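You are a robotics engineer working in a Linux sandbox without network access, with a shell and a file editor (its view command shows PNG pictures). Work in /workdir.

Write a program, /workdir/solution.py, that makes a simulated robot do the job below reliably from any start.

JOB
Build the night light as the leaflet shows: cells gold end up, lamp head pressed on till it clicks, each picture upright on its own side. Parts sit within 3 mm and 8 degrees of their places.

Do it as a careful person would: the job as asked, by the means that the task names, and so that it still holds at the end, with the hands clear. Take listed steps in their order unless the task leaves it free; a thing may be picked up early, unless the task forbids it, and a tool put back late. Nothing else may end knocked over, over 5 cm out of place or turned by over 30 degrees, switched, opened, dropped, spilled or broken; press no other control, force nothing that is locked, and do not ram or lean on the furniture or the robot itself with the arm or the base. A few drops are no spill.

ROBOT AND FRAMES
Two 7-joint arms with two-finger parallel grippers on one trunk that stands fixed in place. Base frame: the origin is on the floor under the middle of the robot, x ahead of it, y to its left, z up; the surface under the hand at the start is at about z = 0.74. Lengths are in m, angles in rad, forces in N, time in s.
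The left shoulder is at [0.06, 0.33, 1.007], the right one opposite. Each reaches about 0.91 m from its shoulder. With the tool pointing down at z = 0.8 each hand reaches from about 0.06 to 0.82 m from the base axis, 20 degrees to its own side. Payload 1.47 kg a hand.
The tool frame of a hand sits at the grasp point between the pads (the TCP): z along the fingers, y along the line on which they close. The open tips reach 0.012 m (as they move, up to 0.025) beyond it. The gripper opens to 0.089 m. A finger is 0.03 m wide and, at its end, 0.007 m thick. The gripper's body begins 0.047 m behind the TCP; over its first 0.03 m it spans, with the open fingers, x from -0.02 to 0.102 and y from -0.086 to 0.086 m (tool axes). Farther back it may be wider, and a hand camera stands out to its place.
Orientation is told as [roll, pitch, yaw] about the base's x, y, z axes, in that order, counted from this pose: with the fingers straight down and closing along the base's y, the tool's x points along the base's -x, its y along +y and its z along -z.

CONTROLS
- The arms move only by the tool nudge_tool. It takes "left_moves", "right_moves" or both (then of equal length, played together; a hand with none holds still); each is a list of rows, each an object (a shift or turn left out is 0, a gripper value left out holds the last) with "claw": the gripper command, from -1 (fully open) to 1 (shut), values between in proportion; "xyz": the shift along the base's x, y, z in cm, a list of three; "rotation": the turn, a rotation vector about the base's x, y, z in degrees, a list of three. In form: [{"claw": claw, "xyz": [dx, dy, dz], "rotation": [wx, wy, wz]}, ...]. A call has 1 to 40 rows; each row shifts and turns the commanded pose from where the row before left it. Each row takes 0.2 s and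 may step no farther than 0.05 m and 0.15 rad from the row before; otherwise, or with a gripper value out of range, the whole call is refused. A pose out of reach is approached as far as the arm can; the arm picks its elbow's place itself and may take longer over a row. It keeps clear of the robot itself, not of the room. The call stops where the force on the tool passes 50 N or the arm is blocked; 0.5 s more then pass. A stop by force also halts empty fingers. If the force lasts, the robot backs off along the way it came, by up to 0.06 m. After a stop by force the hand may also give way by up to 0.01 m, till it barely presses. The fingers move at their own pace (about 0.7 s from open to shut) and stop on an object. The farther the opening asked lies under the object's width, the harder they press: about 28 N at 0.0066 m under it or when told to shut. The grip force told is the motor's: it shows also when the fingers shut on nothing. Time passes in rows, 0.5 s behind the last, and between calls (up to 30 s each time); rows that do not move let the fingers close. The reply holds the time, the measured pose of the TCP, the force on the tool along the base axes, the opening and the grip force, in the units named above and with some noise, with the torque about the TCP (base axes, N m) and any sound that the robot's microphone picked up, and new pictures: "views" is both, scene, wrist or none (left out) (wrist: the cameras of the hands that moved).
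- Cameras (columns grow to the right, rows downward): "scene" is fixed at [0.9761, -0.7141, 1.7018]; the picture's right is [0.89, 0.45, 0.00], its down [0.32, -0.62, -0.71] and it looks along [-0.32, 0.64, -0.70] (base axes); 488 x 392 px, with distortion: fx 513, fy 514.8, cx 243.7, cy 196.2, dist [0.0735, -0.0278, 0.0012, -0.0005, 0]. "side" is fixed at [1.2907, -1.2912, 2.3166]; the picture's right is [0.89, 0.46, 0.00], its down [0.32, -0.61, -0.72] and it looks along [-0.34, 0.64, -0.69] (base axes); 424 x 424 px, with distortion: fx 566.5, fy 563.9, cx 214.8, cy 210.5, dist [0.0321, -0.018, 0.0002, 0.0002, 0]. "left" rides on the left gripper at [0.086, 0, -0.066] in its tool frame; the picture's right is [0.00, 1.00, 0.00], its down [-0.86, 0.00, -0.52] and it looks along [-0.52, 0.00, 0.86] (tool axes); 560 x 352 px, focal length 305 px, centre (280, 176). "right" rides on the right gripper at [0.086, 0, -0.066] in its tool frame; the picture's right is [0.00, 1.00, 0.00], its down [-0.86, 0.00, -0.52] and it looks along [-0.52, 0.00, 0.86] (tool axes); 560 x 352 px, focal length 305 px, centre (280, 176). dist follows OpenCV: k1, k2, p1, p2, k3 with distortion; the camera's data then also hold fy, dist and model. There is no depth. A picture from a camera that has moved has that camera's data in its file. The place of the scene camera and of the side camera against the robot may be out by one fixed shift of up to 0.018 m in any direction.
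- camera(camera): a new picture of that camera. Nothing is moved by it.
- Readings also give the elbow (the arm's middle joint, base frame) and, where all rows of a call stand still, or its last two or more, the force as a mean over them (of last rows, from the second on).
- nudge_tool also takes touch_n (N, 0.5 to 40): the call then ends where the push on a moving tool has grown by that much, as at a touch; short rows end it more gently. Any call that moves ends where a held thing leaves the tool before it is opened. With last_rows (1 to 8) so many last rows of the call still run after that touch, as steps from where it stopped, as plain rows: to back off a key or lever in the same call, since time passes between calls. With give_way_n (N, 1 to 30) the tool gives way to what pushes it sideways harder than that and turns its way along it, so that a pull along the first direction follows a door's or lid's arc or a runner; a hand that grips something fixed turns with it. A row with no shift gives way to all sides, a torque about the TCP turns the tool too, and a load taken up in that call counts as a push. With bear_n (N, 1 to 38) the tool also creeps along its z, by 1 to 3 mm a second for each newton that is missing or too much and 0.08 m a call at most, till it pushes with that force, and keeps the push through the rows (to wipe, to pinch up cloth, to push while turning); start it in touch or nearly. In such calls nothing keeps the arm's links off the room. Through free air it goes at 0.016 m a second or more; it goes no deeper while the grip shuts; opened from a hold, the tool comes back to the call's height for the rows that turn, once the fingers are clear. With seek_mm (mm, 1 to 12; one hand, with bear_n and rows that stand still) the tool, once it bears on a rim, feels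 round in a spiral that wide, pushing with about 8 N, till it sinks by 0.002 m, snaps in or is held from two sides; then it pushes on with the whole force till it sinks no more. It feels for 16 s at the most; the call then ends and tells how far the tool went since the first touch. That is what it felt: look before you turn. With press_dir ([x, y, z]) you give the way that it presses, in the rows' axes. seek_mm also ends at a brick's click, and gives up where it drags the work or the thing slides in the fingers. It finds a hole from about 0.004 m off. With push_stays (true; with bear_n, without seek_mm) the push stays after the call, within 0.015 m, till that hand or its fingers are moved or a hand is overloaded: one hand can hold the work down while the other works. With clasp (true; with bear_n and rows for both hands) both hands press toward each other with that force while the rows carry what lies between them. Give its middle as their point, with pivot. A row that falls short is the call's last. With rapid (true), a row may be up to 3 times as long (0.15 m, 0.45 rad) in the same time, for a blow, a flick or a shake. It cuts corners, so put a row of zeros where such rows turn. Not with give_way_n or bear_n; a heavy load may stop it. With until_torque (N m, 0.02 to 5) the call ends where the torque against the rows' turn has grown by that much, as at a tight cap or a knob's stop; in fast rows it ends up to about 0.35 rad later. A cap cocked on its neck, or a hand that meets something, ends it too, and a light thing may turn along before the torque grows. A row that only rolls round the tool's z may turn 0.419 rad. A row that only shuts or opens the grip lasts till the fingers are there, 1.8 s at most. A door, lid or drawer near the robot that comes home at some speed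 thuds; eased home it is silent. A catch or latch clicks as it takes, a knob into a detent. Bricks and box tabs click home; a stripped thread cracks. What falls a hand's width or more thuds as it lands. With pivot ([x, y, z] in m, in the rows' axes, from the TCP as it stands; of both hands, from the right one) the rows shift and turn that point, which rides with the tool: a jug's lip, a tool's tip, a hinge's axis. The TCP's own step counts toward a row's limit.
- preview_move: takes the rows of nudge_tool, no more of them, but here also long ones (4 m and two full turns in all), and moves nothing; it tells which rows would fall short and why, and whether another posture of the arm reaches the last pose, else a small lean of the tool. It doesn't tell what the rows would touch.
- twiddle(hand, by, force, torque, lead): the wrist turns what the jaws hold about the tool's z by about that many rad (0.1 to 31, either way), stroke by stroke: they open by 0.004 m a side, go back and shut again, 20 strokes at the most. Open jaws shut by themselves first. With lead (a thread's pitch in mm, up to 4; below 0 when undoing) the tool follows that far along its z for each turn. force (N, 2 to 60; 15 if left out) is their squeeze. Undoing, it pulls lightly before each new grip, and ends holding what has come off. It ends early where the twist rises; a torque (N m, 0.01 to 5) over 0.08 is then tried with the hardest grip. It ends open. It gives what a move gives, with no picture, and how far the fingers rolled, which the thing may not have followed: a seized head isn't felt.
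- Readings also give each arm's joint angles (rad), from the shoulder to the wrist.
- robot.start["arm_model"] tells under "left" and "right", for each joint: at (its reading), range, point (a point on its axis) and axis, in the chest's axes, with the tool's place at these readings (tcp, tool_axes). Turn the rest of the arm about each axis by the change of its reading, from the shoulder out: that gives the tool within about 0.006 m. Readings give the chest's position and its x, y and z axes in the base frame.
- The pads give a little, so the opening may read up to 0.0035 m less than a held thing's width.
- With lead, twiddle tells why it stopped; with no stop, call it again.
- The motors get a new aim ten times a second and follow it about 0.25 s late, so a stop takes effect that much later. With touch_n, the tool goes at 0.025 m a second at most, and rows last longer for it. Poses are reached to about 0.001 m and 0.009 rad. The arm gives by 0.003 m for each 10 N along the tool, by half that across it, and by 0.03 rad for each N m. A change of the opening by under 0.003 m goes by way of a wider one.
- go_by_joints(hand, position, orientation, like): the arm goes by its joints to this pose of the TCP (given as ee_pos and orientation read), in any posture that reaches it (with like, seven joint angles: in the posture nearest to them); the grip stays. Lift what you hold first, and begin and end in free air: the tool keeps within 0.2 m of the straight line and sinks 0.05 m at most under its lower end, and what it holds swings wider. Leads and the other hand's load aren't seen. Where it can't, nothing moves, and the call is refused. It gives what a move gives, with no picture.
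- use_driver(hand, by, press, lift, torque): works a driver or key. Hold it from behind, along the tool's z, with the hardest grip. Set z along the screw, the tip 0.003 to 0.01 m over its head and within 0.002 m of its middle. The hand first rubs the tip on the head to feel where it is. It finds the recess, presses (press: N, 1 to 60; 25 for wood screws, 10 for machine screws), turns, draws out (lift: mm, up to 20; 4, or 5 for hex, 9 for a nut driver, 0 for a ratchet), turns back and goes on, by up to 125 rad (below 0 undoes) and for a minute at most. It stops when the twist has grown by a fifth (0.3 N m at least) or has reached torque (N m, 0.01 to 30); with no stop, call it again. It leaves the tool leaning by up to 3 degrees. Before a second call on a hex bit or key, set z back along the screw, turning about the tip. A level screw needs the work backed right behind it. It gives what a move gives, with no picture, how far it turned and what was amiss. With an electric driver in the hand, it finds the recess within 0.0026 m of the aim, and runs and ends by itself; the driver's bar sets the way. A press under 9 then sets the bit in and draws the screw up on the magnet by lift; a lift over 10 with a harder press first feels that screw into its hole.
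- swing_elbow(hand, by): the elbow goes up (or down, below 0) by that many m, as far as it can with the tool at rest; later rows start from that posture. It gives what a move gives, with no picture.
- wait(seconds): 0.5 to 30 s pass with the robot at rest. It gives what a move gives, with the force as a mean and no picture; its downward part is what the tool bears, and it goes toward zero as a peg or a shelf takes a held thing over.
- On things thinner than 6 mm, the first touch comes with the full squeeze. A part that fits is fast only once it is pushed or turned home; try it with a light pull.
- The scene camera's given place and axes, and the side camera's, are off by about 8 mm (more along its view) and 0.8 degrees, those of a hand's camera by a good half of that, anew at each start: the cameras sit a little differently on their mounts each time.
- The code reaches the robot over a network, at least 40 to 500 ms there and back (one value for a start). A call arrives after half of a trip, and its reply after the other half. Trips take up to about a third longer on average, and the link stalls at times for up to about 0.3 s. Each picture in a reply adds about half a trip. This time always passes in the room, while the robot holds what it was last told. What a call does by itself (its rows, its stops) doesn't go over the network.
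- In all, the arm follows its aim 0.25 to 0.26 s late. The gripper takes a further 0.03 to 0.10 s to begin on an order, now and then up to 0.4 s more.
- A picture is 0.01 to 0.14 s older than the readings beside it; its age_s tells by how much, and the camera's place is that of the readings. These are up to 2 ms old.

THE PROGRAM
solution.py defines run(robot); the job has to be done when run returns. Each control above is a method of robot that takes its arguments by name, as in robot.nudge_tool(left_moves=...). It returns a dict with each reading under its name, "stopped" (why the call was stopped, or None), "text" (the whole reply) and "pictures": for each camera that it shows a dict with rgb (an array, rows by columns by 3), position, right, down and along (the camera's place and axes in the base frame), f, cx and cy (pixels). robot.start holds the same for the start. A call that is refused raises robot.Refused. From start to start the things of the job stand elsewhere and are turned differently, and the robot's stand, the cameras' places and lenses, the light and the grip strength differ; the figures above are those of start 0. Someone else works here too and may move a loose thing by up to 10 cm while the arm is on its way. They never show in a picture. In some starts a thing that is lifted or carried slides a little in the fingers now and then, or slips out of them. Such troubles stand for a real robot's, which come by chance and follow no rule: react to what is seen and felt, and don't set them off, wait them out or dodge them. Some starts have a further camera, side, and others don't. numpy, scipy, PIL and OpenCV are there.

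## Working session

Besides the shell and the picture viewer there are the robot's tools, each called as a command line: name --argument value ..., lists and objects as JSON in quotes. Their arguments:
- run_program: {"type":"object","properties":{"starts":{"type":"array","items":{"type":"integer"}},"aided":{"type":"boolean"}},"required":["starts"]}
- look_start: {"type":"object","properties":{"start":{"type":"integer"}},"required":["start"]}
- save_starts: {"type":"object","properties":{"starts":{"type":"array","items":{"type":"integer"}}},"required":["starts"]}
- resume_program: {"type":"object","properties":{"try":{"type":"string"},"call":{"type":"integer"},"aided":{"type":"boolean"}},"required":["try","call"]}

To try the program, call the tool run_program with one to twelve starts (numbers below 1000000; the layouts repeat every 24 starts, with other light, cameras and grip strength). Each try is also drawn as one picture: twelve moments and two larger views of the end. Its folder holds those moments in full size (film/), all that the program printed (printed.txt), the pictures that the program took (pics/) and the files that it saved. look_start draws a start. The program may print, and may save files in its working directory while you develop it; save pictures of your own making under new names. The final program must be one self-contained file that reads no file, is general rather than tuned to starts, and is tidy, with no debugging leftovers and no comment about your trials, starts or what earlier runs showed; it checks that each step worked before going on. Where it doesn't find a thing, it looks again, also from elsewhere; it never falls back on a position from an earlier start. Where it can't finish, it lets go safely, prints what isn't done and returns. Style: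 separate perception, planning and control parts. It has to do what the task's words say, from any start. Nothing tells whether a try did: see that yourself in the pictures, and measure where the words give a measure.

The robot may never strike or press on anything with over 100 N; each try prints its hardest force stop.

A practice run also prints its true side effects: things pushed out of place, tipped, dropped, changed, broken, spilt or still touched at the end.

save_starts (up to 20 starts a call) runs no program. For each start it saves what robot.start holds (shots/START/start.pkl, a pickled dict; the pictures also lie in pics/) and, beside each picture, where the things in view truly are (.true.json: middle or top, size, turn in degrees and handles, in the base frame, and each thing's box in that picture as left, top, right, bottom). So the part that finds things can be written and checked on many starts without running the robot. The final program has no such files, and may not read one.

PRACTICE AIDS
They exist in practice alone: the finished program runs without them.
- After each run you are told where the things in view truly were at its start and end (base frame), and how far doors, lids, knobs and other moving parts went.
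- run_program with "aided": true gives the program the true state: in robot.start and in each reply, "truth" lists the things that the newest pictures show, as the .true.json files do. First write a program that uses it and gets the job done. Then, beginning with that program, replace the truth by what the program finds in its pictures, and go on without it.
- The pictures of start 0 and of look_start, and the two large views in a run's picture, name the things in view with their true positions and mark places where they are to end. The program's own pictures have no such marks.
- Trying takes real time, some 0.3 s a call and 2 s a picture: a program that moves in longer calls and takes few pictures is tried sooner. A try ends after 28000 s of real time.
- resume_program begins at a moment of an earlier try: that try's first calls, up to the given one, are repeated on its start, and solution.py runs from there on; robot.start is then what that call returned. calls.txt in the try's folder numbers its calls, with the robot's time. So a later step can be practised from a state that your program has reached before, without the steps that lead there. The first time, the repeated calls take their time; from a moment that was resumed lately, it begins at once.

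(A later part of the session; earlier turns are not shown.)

```bash
cd /workdir && sed -n 331,645p src/c_see.py
```

```text
            step = np.zeros(len(spread))
            for width in (0.5, 0.3, 0.22, 0.22):
                weight = trust / (1 + ((shifts - rows @ step) / (width * reach)) ** 2) / 0.8 ** 2
                step = np.linalg.solve(rows.T @ (rows * weight[:, None]) + np.eye(len(step)),
                                       rows.T @ (weight * shifts) - state / spread)
            state = state + step * spread
            for k, (thing, (likeliest, frame, _)) in enumerate(priors.items()):
                change = state[6 * k:6 * k + 6]
                thing.pose = frame @ pose(change[:3], turn(change[3:])) @ inverse(frame) @ likeliest
            for camera, k in first.items():
                camera.error = state[k:k + 9]

    @staticmethod
    def resting(thing):
        """The prior of a thing that rests on the table."""
        turnable = thing.shape.period or lean_of(thing.pose) > 0.1
        return thing.pose, pose(thing.middle), np.array([0.01, 0.01, 0, 0, 0, 0.1 if turnable else 0])

    def locate(self, views, thing, reach=6 * MM, turned=0.09):
        """Measures a thing on the table whose place is roughly known."""
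        for shift, angle, blur in ((reach, turned, 1.6), (reach / 3, turned / 3, 0.8)):
            shifts = np.linspace(-shift, shift, 9)
            _, frame, spread = self.resting(thing)
            angles = np.linspace(-angle, angle, 7) if spread[5] else [0]
            self.scan(views, thing, frame, [shifts, shifts, [0], [0], [0], angles], blur)
        self.fit(views, {thing: self.resting(thing)})

    def refit(self, views, thing, enough=IN_PLACE):
        """Measures a thing that should not have moved. Returns its support, or None if too little of it is in sight."""
        before = thing.pose
        self.fit(views, {thing: self.resting(thing)}, reaches=(4, 3, 2, 1.5))
        support, count = self.support(views, thing)
        if support < enough and count > 30:
            thing.pose = before
            self.locate(views, thing)
            support, count = self.support(views, thing)
        log("follow", thing.name, (thing.pose - before)[:3, 3] * 1000, np.degrees(wrap(yaw_of(thing.pose) - yaw_of(before))), support, count)
        if support < enough or count <= 30:
            thing.pose = before
        return support if count > 30 else None

    def sighting(self, view, thing):
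        """The thing's pose in the camera's frame, by this view alone; None if that does not show it well."""
        before, eye = thing.pose, view.pose
        sight = unit(before[:3, 3] - eye[:3, 3])
        side = unit(np.cross(eye[:3, 1], sight))
        frame = pose(before[:3, 3], np.c_[side, np.cross(sight, side), sight])
        for reach, count, angles, blur in ((18 * MM, 19, [0], 1.6), (3 * MM, 7, (-0.02, 0, 0.02), 0.8)):
            shifts = np.linspace(-reach, reach, count)
            self.scan([view], thing, frame, [shifts, shifts, 1.5 * shifts[::2], [0], [0], angles], blur)
        self.fit([view], {thing: (thing.pose, frame, np.array([0.003, 0.003, 0.005, 0.02, 0.02, 0.02]))})
        support, count = self.support([view], thing, slack=1.1)
        seen, thing.pose = inverse(eye) @ thing.pose, before
        return seen if support > 0.6 and count > 60 else None

    def calibrate(self, views, things, spreads):
        """Fits the cameras' errors and the things' poses together. Returns the support in the worst view."""
        pairs = [(view, thing) for view in views for thing in things if len(self.edges(view, thing)[0]) > 60]
        sightings = {pair: seen for pair in pairs if (seen := self.sighting(*pair)) is not None}
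        for options in ({"reaches": (40, 20, 10, 6), "sightings": sightings}, {}):
            self.fit(views, {thing: self.resting(thing) for thing in things}, spreads, **options)
        for camera in spreads:
            camera.calibrated = True
        return min(max(self.support([view], thing)[0] for other, thing in pairs if other is view) for view, _ in pairs)

    def in_hand(self, view, part, pads):
        """Measures how a held part sits between the pads, and returns the support for that.

        It mostly slides along its own z. Other changes count only if they explain the picture clearly better.
        """
        before = part.pose
        across = pads[:3, 1]
        along = unit(before[:3, 2] - across * (across @ before[:3, 2])) if abs(across @ before[:3, 2]) < 0.7 else pads[:3, 2]
        frame = pose(pads[:3, 3], np.c_[np.cross(across, along), across, along])
        slides, best = np.arange(-18, 12, 0.5) * MM, (-1, before)
        for shifts, angles, spread, handicap in (
                ([0], [0], (0.0004, 0.0003, 0.001, 0.003, 0.002, 0.005), 0),
                (np.arange(-6, 6.1) * MM, np.arange(-0.2, 0.21, 0.0125), (0.001, 0.0005, 0.001, 0.02, 0.02, 0.01), 0.12)):
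            part.pose = before
            self.scan([view], part, frame, [shifts, [0], slides[::1 + bool(handicap)], [0], angles, [0]], 0.8, 0.35)
            self.fit([view], {part: (part.pose, frame, np.array(spread))}, reaches=(3, 2, 1.5))
            support = self.support([view], part)[0]
            if support - handicap > best[0]:
                best = support, part.pose
            if support > 0.8:
                break
        support, part.pose = best
        return support

    def height_in_place(self, views, part):
        """How far a part stands above its place, and the support for that."""
        seated = part.pose
        self.scan(views, part, seated, [[0], [0], np.arange(0, 36) * MM, [0], [0], [0]], 0.8, 0.35)
        spread = np.array([0.0005, 0.0005, 0.0005, 0.01, 0.01, 0.01 if part.shape.period else 0])
        self.fit(views, {part: (part.pose, part.pose, spread)})
        return (part.pose - seated)[2, 3], self.support(views, part)[0]

    def confidence(self, views, thing):
        """From 0 to 1, how surely the views show the thing where it is thought to be; None if they can't tell."""
        edge, count = self.support(views, thing)
        matches = [self.colour_match(views, member) for member, _ in thing.family()]
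        riders = [match for match in matches[1:] if match is not None]
        matches = [match for match in [matches[0], np.mean(riders) if riders else None] if match is not None]
        return None if count < 20 or not matches else float(np.sqrt(edge * np.mean(matches)))

    # Searching

    def candidates(self, views, thing, centre, radius, count=4):
        """Upright poses near centre at which the colours suit the thing, best first."""
        cell, pad = 4 * MM, 66 if thing is self.kit.leaflet else 34
        size = 2 * int(radius / cell) + 1
        steps = (np.arange(size + 2 * pad) - pad - size // 2) * cell
        ground = np.dstack(np.meshgrid(centre[0] + steps, centre[1] + steps, indexing="ij") + (np.zeros((len(steps),) * 2),))
        spots = {}
        for member, T in thing.family():
            for colour, points in member.shape.spots:
                spots.setdefault(colour, []).extend(apply(T, points))
        layers = {}

        def layer(colour, height):
            if (colour, height) not in layers:
                total, weight = 0.15, 0.5
                for view in views:
                    pixels = view.project(ground + Z * (TABLE + height * 2 * cell))
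                    clear = lookup(view.clear, pixels)
                    total, weight = total + clear * lookup(view.likeness(colour), pixels), weight + clear
                layers[colour, height] = total / weight
            return layers[colour, height]

        period = max(thing.shape.period, 0.01)
        yaws = np.arange(-period / 2, period / 2, np.radians(7.5)) + (0 if thing.pose is None else yaw_of(thing.pose))
        scores = np.ones((len(yaws), size, size), np.float32)
        shares = {colour: np.sqrt(len(points)) for colour, points in spots.items()}
        for k, yaw in enumerate(yaws):
            for colour, points in spots.items():
                cells = np.round(apply(upright(0, 0, 0, yaw), points) / (cell, cell, 2 * cell)).astype(int)
                mean = sum(layer(colour, h)[pad + i:pad + i + size, pad + j:pad + j + size] for i, j, h in cells) / len(cells)
                scores[k] *= mean ** (shares[colour] / sum(shares.values()))
        found = []
        for _ in range(count):
            k, i, j = np.unravel_index(np.argmax(scores), scores.shape)
            found.append(upright(*ground[pad + i, pad + j, :2], TABLE, yaws[k]))
            alike = np.abs(wrap(yaws - yaws[k], period)) < 0.3
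            scores[alike, max(i - 3, 0):i + 4, max(j - 3, 0):j + 4] = 0
        return found

    def search(self, views, thing, centre, radius):
        """Looks for a thing on the table. Leaves it at the best pose and returns the confidence in that."""
        results = []
        for candidate in self.candidates(views, thing, centre, radius):
            thing.pose = candidate
            self.locate(views, thing, reach=9 * MM, turned=0.12)
            results.append((self.confidence(views, thing) or 0.0, thing.pose))
            if results[-1][0] > 0.8:
                break
        confidence, thing.pose = max(results, key=lambda result: result[0])
        return confidence

    # Searching for a part that has fallen

    def evidence(self, views, colour, cover, voxels):
        """For each voxel, from 0 to 1, how well the views agree that something unknown of that colour is there.

        cover: the colour of what may hide it.
        """
        known = self.kit.known()
        alike = [thing for thing in known if thing is self.kit.leaflet or colour in dict(thing.shape.spots)]
        total, weight = 0.3 * np.log(0.1), 0.3
        for view in views:
            likeness = np.maximum(0.75 * view.chances[colour] + 0.25 * view.likeness(colour), 0.5 * view.chances[cover])
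            likeness *= 1 - 0.55 * view.covered(solids_of(alike))
            telling = view.clear * np.maximum(1 - 0.7 * view.covered(solids_of(known)), likeness)
            pixels = view.project(voxels)
            total, weight = total + lookup(telling * np.log(likeness + 0.04), pixels), weight + lookup(telling, pixels)
        return np.exp(total / weight)

    def guesses(self, views, part, centre, radius, count=8):
        """Poses of any kind at which the colours suit the part, best first."""
        cell, random = 4 * MM, np.random.default_rng(0)
        corner = np.r_[centre[:2] - radius, TABLE - 2 * MM]
        size = np.array([2 * radius / cell, 2 * radius / cell, 48], int)
        voxels = np.float32(corner + cell * np.moveaxis(np.indices(size), 0, -1))
        vacant = ~within(voxels, solids_of(self.kit.known())) & (voxels[..., 2] > TABLE)
        spots = [(self.evidence(views, colour, part.shape.spots[0][0], voxels) * vacant, points - part.shape.middle)
                 for colour, points in part.shape.spots if colour != "table"]
        rests = np.float32(0.6 + 0.4 * np.exp(-(distance_transform_edt(vacant) / 5) ** 2))
        feet = (part.shape.surface - part.shape.middle)[np.argmax(grid(*[(-1, 1)] * 3) @ part.shape.surface.T, axis=1)]

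        def score(positions, turns):
            matrices, origins = np.float32(turns.as_matrix().transpose(0, 2, 1)), np.float32((positions - corner) / cell + 0.5)

            def at(field, points):
                cells = np.int16(np.float32(points / cell) @ matrices + origins[:, None])
                return field[tuple(np.moveaxis(np.clip(cells, 0, size - 1), -1, 0))]

            total = at(rests, feet).max(1)
            for evidence, points in spots:
                total *= (at(evidence, points).mean(1) + 0.02) ** (len(points) / sum(len(other) for _, other in spots))
            return total

        evidence, points = spots[0]
        chance = np.float64(evidence.ravel()) ** 4
        turns = Rotation.from_quat(random.normal(size=(150000, 4)))
        positions = random.choice(voxels.reshape(-1, 3), len(turns), p=chance / chance.sum())
        positions = positions - turns.apply(random.choice(points, len(turns)))
        best = np.argsort(-score(positions, turns))[:400]
        positions, turns = positions[best], turns[best]
        for scale in np.geomspace(1, 0.15, 12):
            jitter = random.normal(size=(len(best), 40, 6)) * scale * (np.arange(40) > 0)[:, None]
            positions = (positions[:, None] + 6 * MM * jitter[..., :3]).reshape(-1, 3)
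            turns = Rotation.from_rotvec(0.15 * jitter[..., 3:].reshape(-1, 3)) * turns[np.repeat(np.arange(len(best)), 40)]
            scores = score(positions, turns).reshape(-1, 40)
            keep = scores.argmax(1) + 40 * np.arange(len(best))
            positions, turns = positions[keep], turns[keep]
        found = []
        for k in np.argsort(-scores.max(1)):
            T = pose(positions[k], turns[k].as_matrix())
            if all(norm((T - other)[:3, 3]) > 20 * MM or abs(T[:3, 2] @ other[:3, 2]) < 0.9 for other in found):
                found.append(T)
                log("guess", T[:3, 3], T[:3, 2], scores[k].max())
                if len(found) == count:
                    break
        return [T @ pose(-part.shape.middle) for T in found]

    def snug(self, views, part, rough=False):
        """Fits a part that may lie in any way. Returns the confidence in the result."""
        spin = float(part.shape.period > 0)
        for shift, angle, blur in ((6 * MM, 0.1, 1.6), (2 * MM, 0.03, 0.8))[not rough:]:
            shifts, angles, stay = np.linspace(-shift, shift, 7), np.linspace(-angle, angle, 5), [0]
            for spans in ([shifts, shifts, shifts, stay, stay, stay], [shifts[1::2]] * 3 + [angles, angles, np.unique(angles[::2] * spin)]):
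                self.scan(views, part, pose(part.middle, part.pose[:3, :3]), spans, blur)
        spread = np.array([0.003, 0.003, 0.003, 0.05, 0.05, 0.2 * spin])
        self.fit(views, {part: (part.pose, pose(part.middle, part.pose[:3, :3]), spread)})
        buried = within(apply(part.pose, part.shape.surface), solids_of(other for other in self.kit.known() if other is not part))
        sunk = apply(part.pose, part.shape.surface)[:, 2].min() < TABLE - 4 * MM
        return 0.0 if buried.mean() > 0.35 or sunk else self.confidence(views, part) or 0.0

    def make_out(self, views, part):
        """Fits a part from a near pose, trying it either way round. Returns the confidence in the result."""
        rolls, results = (0, 0.52, 1.05) if part.kind == "post" else [0], []
        poses = [part.pose @ about(part.shape.middle, Y * flip) @ upright(0, 0, 0, roll) for flip in (0, np.pi) for roll in rolls]
        for part.pose in poses:
            confidence = self.snug(views, part, rough=True)
            if part.kind == "post":
                self.find_grooves(views, part, presumed=0)
                confidence = self.snug(views, part)
            merit = confidence - 0.3 * self.plainness(views, part) + 0.3 * part.pose[2, 2] * (part.kind == "frame")
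            results.append((merit, confidence, part.pose))
        log("made out", [round(r[0], 2) for r in results])
        _, confidence, part.pose = max(results, key=lambda result: result[0])
        return confidence

    def search_fallen(self, views, part, centre, radius):
        """Poses at which a part that may lie in any way seems to be, best first."""
        results, likely = [], []
        for part.pose in [part.last_seen] + [holder.pose @ T for holder, T in self.kit.places_of(part)]:
            if (self.confidence(views, part) or 0) > FOUND:
                likely.append(part.pose)
        part.attach(None, None)
        for part.pose in likely[:2] + self.guesses(views, part, centre, radius):
            if part.kind == "post":
                part.pose = x_upwards(part.pose)
            confidence = self.snug(views, part, rough=True)
            results.append((self.make_out(views, part) if confidence > 0.42 else confidence, part.pose))
            log("fallen", part.middle, part.pose[:3, 2], confidence, results[-1][0])
            if results[-1][0] > 0.76:
                break
        part.attach(None, None)
        return [T for confidence, T in sorted(results, key=lambda result: -result[0]) if confidence > 0.5]

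    def settle(self, part):
        """Puts a part's model exactly into the place, or flat on the table, where it nearly is."""
        if not part.shape.period:
            part.pose = x_upwards(part.pose)
        options = [(holder, place @ turned) for holder, place in self.kit.places_of(part) for turned in symmetries(part.shape)]
        options.append((None, on_table(part.shape, levelled(part.pose, part.shape.middle))))
        points = part.shape.surface * ((1, 1, 1) if part.shape.period else (0, 0, 1))
        for holder, local in options:
            apart = apply(holder.pose @ local if holder else local, points) - apply(part.pose, points)
            if norm(apart).max() < 3 * MM:
                part.attach(holder, local)
                return

    # Telling like things apart

    def find_tab(self, views):
        """Turns the base's model so that its red tab is where the pictures show it."""
        base, scores = self.kit.base, []
        poses = base.pose @ symmetries(base.shape)
        for base.pose in poses:
            points = apply(base.pose, BASE_TAB)
            red = np.concatenate([lookup(view.likeness("red"), view.project(points[self.in_sight(view, base, points)]))
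                                  for view in views])
            scores.append(red.sum() / (len(red) + 1) + self.support(views, base)[0])
        log("tab", scores)
        base.pose = poses[np.argmax(scores)]

    def sort_panels(self, views):
        """Names the panels by their colours."""
        panels = list(self.kit.panels.values())
        match = np.array([[self.colour_match(views, panel, colour) or 0 for panel in panels] for colour in PANEL_COLOURS.values()])
        order = max(itertools.permutations(range(4)), key=lambda order: match[range(4), order].sum())
        log("colours", match[range(4), order])
        for (name, colour), k in zip(PANEL_COLOURS.items(), order):
            self.kit.panels[name] = panels[k]
            panels[k].name, panels[k].shape = name + " panel", panel_shape(colour, PANEL_MOTIFS[name])

    def find_grooves(self, views, post, presumed=15):
        """Turns a post's model so that its grooves are where the pictures show them."""
        scores, poses = [], [post.pose @ seat(0, 0, 0, quarters) for quarters in range(4)]
        for post.pose in poses:
            support, count = self.support(views, post)
            scores.append((support - 0.65) * count + presumed * (not scores))
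        log("grooves", np.round(scores))
        post.pose = poses[np.argmax(scores)]
```

```bash
cd /workdir && cat src/d_arm.py src/e_plan.py
```

```text
# ----------------------------------------------------------------------------
# Planning: what the arms can reach
# ----------------------------------------------------------------------------

FINGERS_DOWN = np.diag([-1.0, 1.0, -1.0])


def tool_rotation(heading, tilt=0.0, roll=0.0):
    """The camera faces along heading; a tilt above 0 raises it over the fingers."""
    return Rotation.from_euler("xyz", [roll, tilt, heading]).as_matrix() @ FINGERS_DOWN


def tool_angles(T):
    """Roll, tilt and heading of a tool pose."""
    R = T[:3, :3] @ FINGERS_DOWN
    tilt, heading = np.arctan2(-R[2, 0], norm(R[:2, 0])), np.arctan2(R[1, 0], R[0, 0])
    rest = tool_rotation(heading, tilt).T @ T[:3, :3]
    return np.array([np.arctan2(rest[1, 2], rest[1, 1]), tilt, heading])


def straight(A, B, stride=0.04, twist=0.12):
    """Poses on the straight way from A to B, without A."""
    shift, angle = (B - A)[:3, 3], turn_vector(B[:3, :3] @ A[:3, :3].T)
    count = int(max(norm(shift) / stride, norm(angle) / twist)) + 1
    return [pose(A[:3, 3] + share * shift, turn(share * angle) @ A[:3, :3]) for share in np.arange(1, count + 1) / count]


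class Arm:
    """Kinematics of one arm. Postures have the elbow straight up; methods take one pose or a stack of them."""

    def __init__(self, start, hand):
        model = start["arm_model"][hand]
        chest = pose(start["chest position"], np.array(start["chest axes"]).T)
        undo, self.points, self.axes = chest, [], []
        for angle, point, axis in zip(model["at"], model["point"], unit(np.array(model["axis"]))):
            self.points.append(apply(undo, point))
            self.axes.append(undo[:3, :3] @ axis)
            undo = undo @ about(point, -angle * axis)
        self.home = undo @ pose(model["tcp"], np.array(model["tool_axes"]).T)
        self.shoulder, elbow, wrist = self.points[1::2]
        self.upper, self.fore, self.flange = elbow - self.shoulder, wrist - elbow, self.home[:3, 3] - wrist
        self.sense = np.sign(self.axes[0][2])
        self.limits = np.array(model["range"]).T

    def azimuth(self, point):
        return np.arctan2(point[1] - self.shoulder[1], point[0] - self.shoulder[0])

    def tool_at(self, joints):
        turns = [about(point, angle * axis) for point, axis, angle in zip(self.points, self.axes, joints)]
        return functools.reduce(np.matmul, turns) @ self.home

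    def posture(self, T):
        """The joint angles for a tool pose, and the reach that is left."""
        a, b = norm(self.upper), norm(self.fore)
        axis = T[..., :3, 2]
        flange = T[..., :3, 3] - self.flange[2] * axis - self.shoulder
        forearm = unit(flange)
        for _ in range(6):
            wrist = flange + self.flange[0] * unit(forearm - (forearm * axis).sum(-1, keepdims=True) * axis)
            span = np.clip(norm(wrist), abs(a - b) + 0.01, a + b - 1e-4)
            drop = np.arctan2(norm(wrist[..., :2]), wrist[..., 2])
            lean = drop - np.arccos((a * a + span * span - b * b) / (2 * a * span)) - np.arctan2(*self.upper[::2])
            pitch = drop + np.arccos((b * b + span * span - a * a) / (2 * b * span)) - np.arctan2(*self.fore[::2])
            out = unit(wrist * [1, 1, 0])
            forearm = out * np.sin(pitch)[..., None] + Z * np.cos(pitch)[..., None]
        side = np.cross(Z, out)
        W = np.stack([np.cross(side, forearm), side, forearm], -2) @ T[..., :3, :3] * [-1, -1, 1]
        joints = [self.sense * np.arctan2(out[..., 1], out[..., 0]), lean, 0 * lean, pitch - lean,
                  self.sense * np.arctan2(W[..., 1, 2], W[..., 0, 2]), np.arccos(np.clip(W[..., 2, 2], -1, 1)),
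                  self.sense * np.arctan2(W[..., 2, 1], -W[..., 2, 0])]
        return np.stack(joints, -1), a + b - norm(wrist)

    def strain(self, T):
        """About 0 for an easy pose, more near a limit, infinite out of reach."""
        q, spare = self.posture(T)
        inside = np.all((q > self.limits[0] + 0.14) & (q < self.limits[1] - 0.14), -1)
        possible = inside & (spare > 5 * MM) & (np.abs(q[..., 4]) < 1.7) & (q[..., 5] > 0.18)
        excess = [1 - spare / 0.03, np.abs(q[..., 6]) - 2.3, 2.5 * (0.55 - q[..., 5]), 2 * (q[..., 3] - 2.6)]
        return np.where(possible, sum(np.maximum(e, 0) ** 2 for e in excess) + 0.02 * np.abs(q[..., 6]), np.inf)

# ----------------------------------------------------------------------------
# Planning: grasps and paths
# ----------------------------------------------------------------------------

class Obstacles:
    """The surfaces of the things in the way, as points."""

    def __init__(self, things):
        points = np.vstack([np.zeros((0, 3))] + [apply(thing.pose, thing.shape.surface) for thing in things])
        self.points = points[np.argsort(points[:, 2])]

    def clearance(self, solids, enough=25 * MM, table=True):
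        """The least distance from the solids to anything, below 0 if they cut into it."""
        least = enough
        for frame, half, is_round in solids:
            centre, R = frame[:3, 3], frame[:3, :3]
            extent = np.abs(R) @ half
            if table:
                least = min(least, centre[2] - extent[2] - TABLE)
            extent += max(least, 0)
            near = self.points[np.searchsorted(self.points[:, 2], centre[2] - extent[2]):] - centre
            near = near[(np.abs(near[:, 0]) < extent[0]) & (np.abs(near[:, 1]) < extent[1])] @ R
            if len(near):
                out = np.c_[norm(near[:, :2]) - half[0], np.abs(near[:, 2]) - half[2]] if is_round else np.abs(near) - half
                least = min(least, np.min(norm(np.maximum(out, 0)) + np.minimum(out.max(1), 0)))
        return least


class Grasp:
    """A way to hold a part: the tool's pose on it, the width held, and the opening to come and go with."""

    def __init__(self, point, depth, width, play, heading=0, tilt=0, offset=0, cost=0.0, short=0):
        self.short = short * MM
        self.width, self.opening = width * MM, min(width + 2 * play, 89) * MM
        R = tool_rotation(np.radians(heading), np.radians(tilt))
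        self.local = pose(np.array(point) * MM - R @ (offset * MM, 0, finger_reach(self.width) - depth * MM), R)
        self.cost = cost + (tilt / 35) ** 2 + abs(offset) / 40


Move = collections.namedtuple("Move", "part turned hand grasp holder place")
Drag = collections.namedtuple("Drag", "part hand start shift")


class Fit:
    """How a kind of part goes into its place. Heights are over its seat, in mm; forces in N."""

    def __init__(self, lift, hover, entry, safe, play, touch, force):
        self.lift = lift * MM       # lifts it out of its holder
        self.hover = hover * MM     # where it is aimed
        self.entry = entry * MM     # where it would meet the rim
        self.safe = safe * MM       # this far in, it stays when let go
        self.play = play * MM       # how far beside the middle it still goes in
        self.touch, self.force = touch, force   # to stop at on the rim, and once it is in


FITS = {"cell": Fit(24, 28, 18, 9, 1.0, 7, 8), "lamp": Fit(20, 49, 39, 26, 2.0, 7, 20),
        "post": Fit(24, 22, 13, 7, 1.0, 9, 9), "panel": Fit(34, 128, 110, 40, 0.8, 4, 9),
        "frame": Fit(20, 19, 9, 5, 1.5, 5, 9), "roof": Fit(20, 20, 10, 5, 1.2, 6, 9)}
HOLDER_FITS = {"cell": Fit(24, 22, 12, 7, 1.0, 6, 6), "post": Fit(24, 22, 12, 7, 1.0, 8, 8),
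               "panel": Fit(34, 36, 24, 12, 0.8, 4, 6)}
PRESS_POINTS = {kind: np.array(point, float) for kind, point in dict(
    cell=(0, 0, 50), lamp=(0, 0, 63), post=(0, 0, 119), panel=(0, 0, 109), frame=(0, 45, 11), roof=(0, 0, 46.5)).items()}
APPROACH = 40 * MM      # the last straight stretch down to a grasp
OVERSHOOT = 6 * MM      # how far beyond its seat a part is sent, so that it is felt to arrive
BRUSHING = 20           # a move in which the fingers may brush against something costs at least this
NO_OUTLOOK = 8          # the cost of a stopover from which no single move leads on
FINGER = 15.5           # half a finger's width, in mm
TILTS = (0, -12, 12, 24, 35, 45, 55)


def grasps_for(kind):
    if kind == "cell":
        return [Grasp((0, 0, 38), 10, 14, 6, 0, tilt, offset) for tilt in TILTS for offset in (0, -7, 7)]
    if kind == "lamp":
        return [Grasp((0, 0, 39), 12, 46, 8, 0, tilt) for tilt in TILTS]
    if kind == "post":
        return [Grasp((0, 0, 95), 15, 18, 6, heading, tilt) for tilt in TILTS for heading in (0, 90, 180, 270)]
    if kind == "panel":
        return ([Grasp((x, 0, 96), 13, 3, 7, 0, tilt, cost=x / 40) for tilt in TILTS for x in (0, 14)]
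                + [Grasp((0, 0, 102), 7, 84, 3, 90, tilt, cost=0.6, short=28 + tilt / 5) for tilt in (0, 12, 22, 27, 30, 34, 40)])
    if kind == "frame":
        return [Grasp((0, 45.5, 6), 4, 31, 7, heading) for heading in (0, 180)]
    return [Grasp((0, 0, 39.5), 7, 17.4, 7, heading, tilt) for tilt in TILTS for heading in (0, 22.5, 45, 67.5)]


def side_grasp(z, bite, width, play, heading, tilt, cost, short=0):
    """A grasp from the side in which the fingers end that far beyond the part's axis, so that it may lie on the table."""
    lean, side = np.cos(np.radians(tilt)), np.sign(tilt)
    offset = FINGER * np.clip(2 * lean, -1, 1)
    point = turn(Z * np.radians(heading)) @ (-side * (bite - FINGER * abs(lean) + offset * lean), 0, z)
    grasp = Grasp(point, 0, width, play, heading, tilt, side * offset, short=short)
    grasp.cost = 1 + cost + ((abs(tilt) - 50) / 40) ** 2
    return grasp


def pinches():
    """Grasps on a panel's faces all along its edges, and with the side of the pads at its corners."""
    edges = [((x, 0, z), outwards, 0) for x in range(-36, 37, 12) for z, outwards in ((109, 0), (0, 180))]
    edges += [((42 * side, 0, z), 90 * side, 0) for z in range(6, 104, 12) for side in (1, -1)]
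    edges += [((38 * side, 0, z), outwards, side * sense * 11.5) for side in (1, -1) for z, outwards, sense in ((109, 0, 1), (0, 180, -1))]
    edges += [((42 * side, 0, z), 90 * side, side * sense * 11.5) for side in (1, -1) for z, sense in ((105, -1), (4, 1))]
    grasps = []
    for (point, outwards, offset), slant, (bite, play) in itertools.product(edges, range(-60, 61, 20), ((16, 5), (9, 3))):
        x, _, z = point - turn(Y * np.radians(outwards)) @ Z * bite / 2
        tilt = wrap(outwards + slant, 360)
        grasps.append(Grasp((x, 0, z), bite / 2, 3, play, 0, tilt, offset, short=128 - z + abs(tilt) / 5))
        grasps[-1].cost = 8 / bite + (slant / 60) ** 2 + (tilt / 90) ** 2 + (abs(x) + 109 - z + 5 * abs(offset)) / 60
    return grasps


@functools.cache
def rescue_grasps_for(kind):
    """Further grasps, for a part that lies or leans."""
    tilts = [side * tilt for tilt in (45, 55, 65, 90, 115, 135) for side in (1, -1)]
    if kind == "cell":
        return [side_grasp(z, 6, 14, play, 0, tilt, abs(z - 40) / 50 + 1 / play)
                for z in (40, 32, 20, 10) for play in (5, 2.5) for tilt in tilts]
    if kind == "lamp":
        return [side_grasp(z, 14, 46, 6, 0, tilt, abs(z - 40) / 50) for z in (40, 25) for tilt in tilts]
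    if kind == "post":
        return [side_grasp(z, 8, 18, play, heading, tilt, abs(z - 80) / 60 + 1 / play) for z in (100, 80, 60, 35, 8)
                for play in (5, 2.5) for heading in (0, 90, 180, 270) for tilt in tilts]
    if kind == "panel":
        return pinches() + [side_grasp(z, bite, 84, 3, 90, tilt, abs(z - 100) / 60 + 1 / bite, 128 - z + abs(tilt) / 5)
                            for z in (100, 80, 55, 25) for bite in (1.8, 6) for tilt in tilts]
    if kind == "frame":
        return [Grasp((x, 45.5, 6), 4, 31, 5, heading, tilt, cost=abs(x) / 20)
                for x in (0, -10, 10) for heading in (0, 180) for tilt in (0, 20, -20, 40, -40, 55)]
    return [Grasp((20 * side, 0, 12), 8, 84, 3, 0, side * tilt) for tilt in range(30, 160, 15) for side in (1, -1)]


def way_up(tool):
    """The direction nearest to straight up that leaves what is between the fingers there."""
    return unit(Z - tool[:3, 1] * tool[2, 1])


def crowding(obstacles, grasp, tool):
    """The cost of how near the hand comes to other things at a tool pose; infinite if it is too near."""
    if abs(tool[2, 1]) > 0.7 or lowest(finger_shape(grasp.width).at(tool)) < TABLE - 0.8 * MM:
        return np.inf
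    fingers, body = 5 * MM, 18 * MM
    for height in (0, APPROACH / 3, APPROACH * 2 / 3):
        T = shifted(tool, way_up(tool) * height)
        fingers = obstacles.clearance(finger_shape(grasp.width, grasp.opening).at(T), fingers, table=False)
        body = obstacles.clearance(hand_shape(grasp.opening).at(T), body) if fingers > -2.5 * MM else 0
        if body < 5 * MM:
            return np.inf
    brushes = fingers < 1.2 * MM
    if brushes and obstacles.clearance(jaws_shape(grasp.opening).at(tool), MM, table=False) < 0:
        return np.inf
    return (1 - fingers / (5 * MM)) ** 2 * (2 * BRUSHING if brushes else 1) + (1 - body / (18 * MM)) ** 2


def best_stance(arm, obstacles, grasp, poses, lift, affordable):
    """Of the poses that a part may have, the best for grasping it and going straight up: its cost and index."""
    tools = poses @ grasp.local
    strains = arm.strain(tools) + arm.strain(shifted(tools, Z * lift))
    best = np.inf, None
    for k in np.argsort(strains):
        if strains[k] >= min(best[0], affordable):
            break
        cost = strains[k] + crowding(obstacles, grasp, tools[k])
        if cost < best[0]:
            best = cost, k
    return best


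def free_spots(obstacles, area, radius, count=8):
    """Points of the area (a convex outline on the table) with at least that much room around them, the roomiest first."""
    low, high = area.min(0), area.max(0)
    spots = grid(np.arange(low[0], high[0], 0.015), np.arange(low[1], high[1], 0.015), [TABLE])
    inside = np.array([cv2.pointPolygonTest(area, tuple(spot[:2]), True) for spot in spots])
    room = np.minimum(cKDTree(obstacles.points[:, :2]).query(spots[:, :2])[0], 2 * inside)
    found = []
    for k in np.argsort(-room):
        if room[k] > radius and all(norm(spots[k] - other) > 0.05 for other in found):
            found.append(spots[k])
    return found[:count]


def lying_poses(part, spot, heading):
    """Poses from which a part, when let go, lies at a spot with its top towards heading; and those in which it leans."""
    shape = part.shape
    rolls = {"panel": (1, 3), "post": range(4)}.get(part.kind, (0, 2))
    lying = pose(spot, turn(Z * heading) @ turn(Y * np.pi / 2))
    flat = np.array([on_table(shape, lying @ seat(0, 0, 0, k) @ pose(-shape.middle)) for k in rolls])
    hinges = [(np.array(point) * MM, np.array(axis) * np.radians(55) * side) for side in (1, -1)
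              for point, axis in (((0, 0, 0), X), ((0, 0, 109), X), ((42, 0, 0), Z), ((-42, 0, 0), Z))]
    tipped = [T @ about(*hinge) for T in flat for hinge in hinges] if part.kind == "panel" else []
    return flat, np.array([on_table(shape, T) for T in tipped if apply(T, shape.middle)[2] > TABLE + 0.01])


def drag_shifts(part, others, area):
    """Level shifts along which a part runs into nothing, each with the room that it then has."""
    surface, solids = apply(part.pose, part.shape.surface), solids_of(others)
    around, buried = cKDTree(Obstacles(others).points[:, :2]), within(surface, solids).sum()
    shifts = [0 * Z]
    for direction in ring(1, 0, 24):
        for steps in range(1, 17):
            shift = direction * steps * 10 * MM
            outside = cv2.pointPolygonTest(area, tuple((part.middle + shift)[:2]), True) < 0.02
            if within(surface + shift, solids).sum() > buried + 3 or outside and direction[:2] @ (area.mean(0) - part.middle[:2]) < 0:
                break
            shifts += [shift] * (steps % 2 == 0)
    return [(shift, np.minimum(around.query((surface + shift)[:, :2])[0], 0.05).mean()) for shift in shifts]


def lowest(solids):
    return np.min(solids["frame"][:, 2, 3] - (np.abs(solids["frame"][:, 2, :3]) * solids["half"]).sum(1))


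def route(arm, obstacles, body, A, B, joints, arrival=0.0):
    """A way from A to B that keeps the body (solids in the tool frame) clear, or None.

    It goes straight up to a first pose, by the joints to a second, no lower than arrival, and straight down;
    those two poses are returned.
    """

    def room(T):
        return obstacles.clearance(placed(body, T))

    def raised(T, height):
        if height < T[2, 3] + 5 * MM:
            return T
        inward = unit((arm.shoulder - T[:3, 3]) * [1, 1, 0])
        options = np.array([shifted(T, Z * (height - T[2, 3]) + inward * step) for step in np.arange(0, 0.3, 0.01)])
        return options[np.argmax(arm.strain(options) < max(arm.strain(T), 0.8))]

    def is_free(T, widening):
        return room(T) >= min([22 * MM] + [gap + widening * norm((T - end)[:3, 3]) for gap, end in ends]) - 2 * MM

    ends, touching = [(room(T), T) for T in (A, B)], room(A) < 2 * MM
    for height in np.arange(min(A[2, 3], B[2, 3]), 1.25, 0.02):
        first, second = raised(A, height), raised(B, max(height, arrival))
        start, end = joints + wrap(arm.posture(first)[0] - arm.posture(A)[0]), arm.posture(second)[0]
        count = int(np.abs(end - start) @ (35, 35, 35, 25, 15, 15, 6)) + 2
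        if (all(T is origin or np.isfinite(arm.strain(T)) for T, origin in ((first, A), (second, B)))
                and all(is_free(arm.tool_at(q), 0.15) for q in np.linspace(start, end, count)[1:-1])
                and all(is_free(T, 0) for T in straight(A, first, 0.02) * (not touching) + straight(B, second, 0.02))):
            return first, second
    return None


def next_aim(misses, play):
    """Where to aim beside a hole's measured place, given the offsets at which the part met the rim."""
    if not misses:
        return np.zeros(3)
    steps = np.arange(-16, 17) * 0.25 * MM
    offsets = grid(steps, steps, [0])

    def enters(aim):
        return 1 / (1 + (norm(offsets - aim) / play) ** 6)

    chance = 1 / (1 + (norm(offsets) / MM) ** 2) ** 2
    for miss in misses:
        chance *= 1 - 0.9 * enters(miss * [1, 1, 0])
    return max(offsets[::2], key=lambda aim: chance @ enters(aim))
```

```bash
cd /workdir && cat src/f_hand.py src/g_move.py
```

```text
# ----------------------------------------------------------------------------
# Control: one arm with its gripper and camera
# ----------------------------------------------------------------------------

FULL_OPENING = 89 * MM
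STILL = {"xyz": [0.0, 0.0, 0.0]}
GIVE = 0.8 * MM     # how far the arm stays behind its command for each newton that it presses down with


class Setback(Exception):
    """A step did not go as planned."""


class Hand:
    def __init__(self, robot, name):
        self.robot, self.name = robot, name
        self.arm, self.camera = Arm(robot.start, name), Camera()
        self.mount = Thing(name + " hand", Shape())    # what the hand holds rides on this
        self.bias = np.zeros(3)                        # from the readings to the camera's stated place
        self.grasp, self.grip_gap, self.sounds = None, 0.0, ""
        self.note(robot.start)

    def note(self, reply):
        self.reply = reply
        if self.name in (reply.get("pictures") or {}):
            self.view = View(reply["pictures"][self.name], self.camera, self.gap, self.mount.children)
            self.bias += (self.view.tool - self.tool)[:3, 3]
        self.sounds += str(reply.get("heard", ""))
        part, before = self.held, self.mount.pose
        self.mount.pose = self.tool
        if part and self.gap < max(self.grip_gap - 5 * MM, self.grip_gap / 2):
            part.pose = shifted(part.pose, (before - self.tool)[:3, 3] * 0.6)
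            part.lose()
            raise Setback(f"the {part.name} slipped out of the fingers")

    def read(self, key):
        return np.array(self.reply[f"{self.name}_{key}"], float)

    @property
    def tool(self):
        roll, tilt, heading = self.read("orientation")
        return pose(self.read("ee_pos") + self.bias + self.camera.offset, tool_rotation(heading, tilt, roll))

    @property
    def gap(self):
        return round(float(self.read("finger_gap")), 4)

    @property
    def push(self):
        """The force with which it presses down."""
        return self.read("mean force" if f"{self.name}_mean force" in self.reply else "ft_force")[2]

    @property
    def pads(self):
        return self.tool @ pose(Z * (finger_reach(self.gap) - 12 * MM))

    @property
    def held(self):
        return self.mount.children[0] if self.mount.children else None

    def body(self, gap=None):
        """The solids of the hand and what it holds, in the tool frame."""
        solids = [finger_shape(gap or self.gap).solids, hand_shape(gap or self.gap).solids]
        return np.concatenate(solids + [thing.shape.at(thing.local) for thing in self.mount.children])

    def send(self, rows, **options):
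        """Plays rows and returns why they were stopped, if they were."""
        for first in range(0, len(rows), 40):
            self.note(self.robot.nudge_tool(**{self.name + "_moves": rows[first:first + 40]}, **options))
            if self.reply["stopped"]:
                return self.reply["stopped"]
        return None

    def move(self, target, **options):
        """Goes straight to a tool pose."""
        self.ease()
        poses = [self.tool] + straight(self.tool, target)
        rows = [{"xyz": ((B - A)[:3, 3] * 100).tolist(),
                 "rotation": np.degrees(turn_vector(B[:3, :3] @ A[:3, :3].T)).tolist()} for A, B in zip(poses, poses[1:])]
        self.send(rows, **options)
        self.check_arrival(target)

    def swing(self, target):
        """Goes to a tool pose by the joints, which also sets the elbow up again."""
        try:
            self.note(self.robot.go_by_joints(
                hand=self.name, position=(target[:3, 3] - self.bias - self.camera.offset).tolist(),
                orientation=tool_angles(target).tolist(), like=self.arm.posture(target)[0].tolist()))
        except self.robot.Refused:
            postures = np.linspace(self.arm.posture(self.tool)[0], self.arm.posture(target)[0], 10)
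            for T in [self.arm.tool_at(joints) for joints in postures[1:-1]] + [target]:
                self.move(T)
        self.check_arrival(target)

    def check_arrival(self, target):
        if self.reply["stopped"] or norm((self.tool - target)[:3, 3]) > 10 * MM:
            raise Setback(f"the {self.name} arm fell short: {self.reply['stopped'] or 'out of reach'}")

    def rise(self, height, stride=5 * MM, up=Z, **options):
        """Goes straight up or down from where the tool is, in rows of that length."""
        shift = up * height + Z * GIVE * self.push * (self.push > 1.5)
        count = int(norm(shift) / stride) + 1
        return self.send([{"xyz": (shift * 100 / count).tolist()}] * count, **options)

    def lower(self, height, entry, end, force):
        """Lowers what it holds from one height to another, slowly about the entry and at the end, till it meets that force."""
        rows, height = [], height - GIVE * self.push * (self.push > 1.5)
        while height > end + 0.1 * MM:
            fast = min(height - max(end, 0) - 10 * MM, 40 * MM) if height < entry - 10 * MM else 0
            step = min(max(fast, 1.5 * MM), height - end)
            rows.append({"xyz": [0.0, 0.0, -step * 100]})
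            height -= step
        self.send(rows, touch_n=force)

    def ease(self):
        """Stops pressing."""
        if self.push > 2:
            self.rise(0)

    def trim(self, target, point, within=0.7 * MM):
        """Corrects the tool's pose until that point of its frame is close to where it should be."""
        for gain in (1.0, 0.7, 0.6, 0.5):
            error = apply(target, point) - apply(self.tool, point)
            twist = turn_vector(target[:3, :3] @ self.tool[:3, :3].T)
            if norm(error * [1, 1, 0.4]) < within and norm(twist) < 0.012:
                return
            R = turn(twist * gain * (norm(twist) > 0.006)) @ self.tool[:3, :3]
            self.move(pose(apply(self.tool, point) + gain * error - R @ point, R))

    def look(self):
        self.send([STILL], views="wrist")
        return self.view

    def set_opening(self, opening):
        if abs(self.gap - opening) > 1.5 * MM:
            self.send([{"claw": claw_for(opening)}])

    def grip(self, part, width):
        """Shuts the fingers on a part and says whether they found its width."""
        self.send([{"claw": 1.0}])
        if not max(width - 4 * MM, width / 2) < self.gap < width + 3 * MM:
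            return False
        self.grip_gap = self.gap
        part.attach(self.mount, inverse(self.tool) @ part.pose)
        return True

    def release(self, opening):
        self.ease()
        part = self.held
        if part:
            part.attach(None, part.pose)
        self.set_opening(opening)


def claw_for(opening):
    return float(np.clip(1 - 2 * opening / FULL_OPENING, -1, 1))

# ----------------------------------------------------------------------------
# Control: moving about and looking
# ----------------------------------------------------------------------------

MOUNT_SPREAD = np.array([0.004, 0.004, 0.008, 0.008, 0.008, 0.008])


class Moved(Setback):
    """A thing was found at another place."""


class Workplace:
    """Both hands and what they know of the table."""

    def __init__(self, robot):
        self.robot, self.kit = robot, Kit()
        self.eyes = Eyes(self.kit)
        self.hands = [Hand(robot, name) for name in HANDS]
        self.active = None
        self.usual_support = {}     # for things that are hard to see
        self.area = None            # the outline of a part of the table
        self.knocked = {}           # parts that may be pushed askew, each with the part that fell against it
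        self.tried = []             # points at which a part was missed, pressed on or laid down

    # Moving

    def obstacles(self, *but):
        return Obstacles(thing for thing in self.kit.known()
                         if thing not in but and all(thing.root is not hand.mount for hand in self.hands))

    def go(self, hand, target, watch=None):
        """Takes the hand to a pose, after the other one has made way."""
        if self.active is not hand:
            for other in self.hands:
                if other is not hand:
                    self.park(other)
            self.active = hand
        self.travel(hand, target, watch)

    def park(self, hand):
        target = pose((0.33, np.sign(hand.arm.shoulder[1]) * 0.45, 1.09), tool_rotation(np.pi))
        if norm(hand.tool - target).max() > 0.02:
            self.travel(hand, target)

    def travel(self, hand, target, watch=None):
        """Goes up, across and down. Before it goes lower than the top of watch, it looks that this is in its place."""
        hand.ease()
        here, body = hand.tool, hand.body()
        dip = watch.top() + 8 * MM - lowest(placed(body, target)) if watch else 0
        way = route(hand.arm, self.obstacles(), body, here, target, hand.read("joint angles"), target[2, 3] + dip)
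        if way is None:
            raise Setback(f"there is no free way for the {hand.name} arm")
        if way[0] is not here:
            hand.move(way[0])
        hand.swing(way[1])
        if dip > 15 * MM:
            self.follow(hand, hand.look(), watch)
        if way[1] is not target:
            hand.move(target, **({"touch_n": 8} if hand.held else {}))

    # Looking

    def look_from(self, hand, target):
        self.go(hand, target)
        if not hand.held:
            hand.set_opening(FULL_OPENING)
        return hand.look()

    def look_down(self, hand, spot, height):
        arm = hand.arm
        azimuth = arm.azimuth(spot)
        R = tool_rotation(azimuth + np.pi, np.radians(31))
        for distance in np.arange(max(norm((spot - arm.shoulder)[:2]), 0.42), 0.3, -0.02):
            eye = np.r_[arm.shoulder[:2] + distance * np.array([np.cos(azimuth), np.sin(azimuth)]), height]
            target = pose(eye - R @ CAMERA_MOUNT[:3, 3], R)
            if arm.strain(target) < 0.5:
                break
        return self.look_from(hand, target)

    def look_around(self, hand, point, distance=0.2):
        """Views of a point from several sides, as far as the hand gets there."""
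        views, obstacles = [], self.obstacles()
        body = hand.body(None if hand.held else FULL_OPENING)
        for turned in (-1.9, 0.0, 1.9):
            heading = hand.arm.azimuth(point) + np.pi + turned
            for tilt, far in itertools.product((0, 20, 40), (distance, distance + 0.05, distance + 0.1)):
                R = tool_rotation(heading, np.radians(tilt if turned == 0 else 0))
                target = pose(point - R @ apply(CAMERA_MOUNT, Z * far), R)
                if hand.arm.strain(target) < 0.7 and obstacles.clearance(placed(body, target)) > 0.02:
                    views.append(self.look_from(hand, target))
                    break
        return views

    def nearest_hand(self, point):
        return min(self.hands, key=lambda hand: norm((point - hand.arm.shoulder)[:2]) - 0.1 * (hand is self.active))

    def find(self, thing, centre, radius, views):
        """Searches the views for a thing on the table, adding views from other places till it is found."""
        for x, y in ((0, 0), (-1, 1), (-1, -1), (1, -1), (1, 1), (0, 0)):
            if len(views) > 1:
                before, confidence = thing.pose, self.eyes.search(views, thing, centre, radius)
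                log("search", thing.name, confidence, thing.pose[:3, 3])
                if confidence > FOUND:
                    return
                thing.pose = before
            spot = centre + np.array([x, y, 0]) * radius / 2
            views.append(self.look_down(self.nearest_hand(spot), spot, 1.15))
        raise Setback(f"the {thing.name} was not found")

    def follow(self, hand, view, thing):
        """Measures a thing on the table again. If it is not there, looks for it and raises Moved."""
        middle, support = thing.middle, self.eyes.refit([view], thing)
        if support is None or support >= min(IN_PLACE, 0.85 * self.usual_support.get(thing, 1)):
            return
        show(self, view, "gone")
        if thing in self.kit.parts:
            thing.lose()
            self.recover(thing)
        else:
            self.find(thing, middle, 0.16, [])
        if norm(thing.middle - middle) < 4 * MM:
            self.usual_support[thing] = support
        raise Moved(f"the {thing.name} keeps moving")

    def examine(self, part, views=(), fallen=False, enough=MADE_OUT):
        """Measures a part from close by and says whether it is there; if not, it counts as lost."""
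        views = list(views) + self.look_around(self.nearest_hand(part.middle), part.middle)
        part.attach(None, part.pose)
        confidence = self.eyes.make_out(views, part) if fallen else self.eyes.snug(views, part, rough=True)
        log("examined", part.name, confidence, part.middle, part.pose[:3, 2])
        self.eyes.settle(part)
        log("settled", part.parent and part.parent.name, part.middle, part.pose[:3, 2])
        for view in views[-3:]: show(self, view, "examined")
        if confidence < (FOUND if part.parent else enough):
            part.lose()
        return part.pose is not None

    def check_others(self, views, fallen, spot):
        """Notes the parts that another one has knocked when it fell at that spot."""
        for part in self.kit.parts:
            if part is not fallen and part.pose is not None and norm((part.middle - spot)[:2]) < 0.25:
                support, count = self.eyes.support(views, part)
                log("other", part.name, support, count)
                if support < 0.5 and count > 80:
                    holder, place = part.parent, part.local
                    if not self.examine(part, views[-4:]):
                        part.attach(holder, place)
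                    elif part.parent:
                        continue
                    self.knocked[part] = fallen

    def recover(self, part):
        """Looks for a lost part, first where it was last seen and then all around."""
        centre, views = apply(part.last_seen, part.shape.middle) * (1, 1, 0) + Z * TABLE, []
        shifts = (0, 0), (-0.1, 0.1), (-0.1, -0.1), (0.1, -0.1), (0.1, 0.1), (0, 0.25), (0, -0.25)
        for (x, y), enough in zip(shifts, np.linspace(MADE_OUT, FOUND, len(shifts))):
            spot = centre + (x, y, 0)
            new = self.look_around(self.nearest_hand(spot), spot, 0.34)
            views += new + [self.look_down(self.nearest_hand(spot), spot, 1.13)]
            for view in views[-len(new) - 1:]: show(self, view, "lost")
            for holder in (self.kit.base, self.kit.tray, self.kit.rack):
                if (self.eyes.refit(views, holder, 0.5) or 1) < 0.5:
                    with contextlib.suppress(Setback):
                        self.find(holder, holder.middle, 0.16, views)
            for part.pose in self.eyes.search_fallen(views, part, spot, 0.24)[:2]:
                if self.examine(part, views[-4:], True, enough):
                    self.check_others(views, part, centre)
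                    return
            if not x and not y:
                self.check_others(views, part, centre)
        part.last_seen = pose(centre)
        raise Setback(f"the {part.name} was not found")

    # The first survey

    def survey(self):
        """Finds all things and calibrates the hand cameras on them."""
        kit, scene = self.kit, self.robot.start["pictures"]["scene"]
        middle = scene["position"] + scene["along"] * (TABLE + 0.04 - scene["position"][2]) / scene["along"][2]
        for hand in self.hands:
            hand.rise(max(1.09 - hand.tool[2, 3], 0), 0.04)
        left, right = self.hands
        views = [self.look_down(hand, middle + (x, y, 0), 1.17)
                 for hand, x, y in ((left, -0.12, 0.1), (left, 0.1, 0.1), (right, -0.1, -0.15), (right, 0.12, -0.15))]
        for thing in kit.loose:
            self.find(thing, middle, 0.45, views)
        for hand in (right, left):
            views += self.look_around(hand, apply(kit.base.pose, Z * 0.02))
        tray_middle = apply(kit.tray.pose, (0, 0.027, 0.09))
        views += self.look_around(self.nearest_hand(tray_middle), tray_middle)
        spreads = {left.camera: np.r_[MOUNT_SPREAD, 0, 0, 0.002], right.camera: np.r_[MOUNT_SPREAD, 0.002, 0.002, 0.002]}
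        marks = kit.base, kit.frame, kit.tray, kit.rack
        for _ in range(3):
            worst = self.eyes.calibrate(views, marks, spreads)
            log("calibrated", worst)
            if worst > IN_PLACE:
                break
        self.eyes.find_tab(views)
        self.eyes.sort_panels(views)
        for post in kit.posts:
            self.eyes.find_grooves(views, post)
        self.eyes.fit(views, {thing: self.eyes.resting(thing) for thing in marks}, spreads)
        for hand in self.hands:
            hand.mount.pose = hand.tool
            log("camera", hand.name, hand.camera.error * 1000)
        for thing in (kit.lamp, kit.roof, kit.leaflet):
            self.eyes.locate(views, thing, reach=9 * MM)
        for thing in kit.loose:
            log("found", thing.name, thing.pose[:3, 3], np.degrees(yaw_of(thing.pose)), self.eyes.confidence(views, thing))
        feet = [apply(thing.pose, thing.shape.surface) for thing in kit.loose if thing is not kit.leaflet]
        feet.append(apply(kit.leaflet.pose, grid((-0.2, 0.2), [0], [0])))
        self.area = cv2.convexHull(np.float32(np.vstack(feet)[:, :2]))[:, 0]
```

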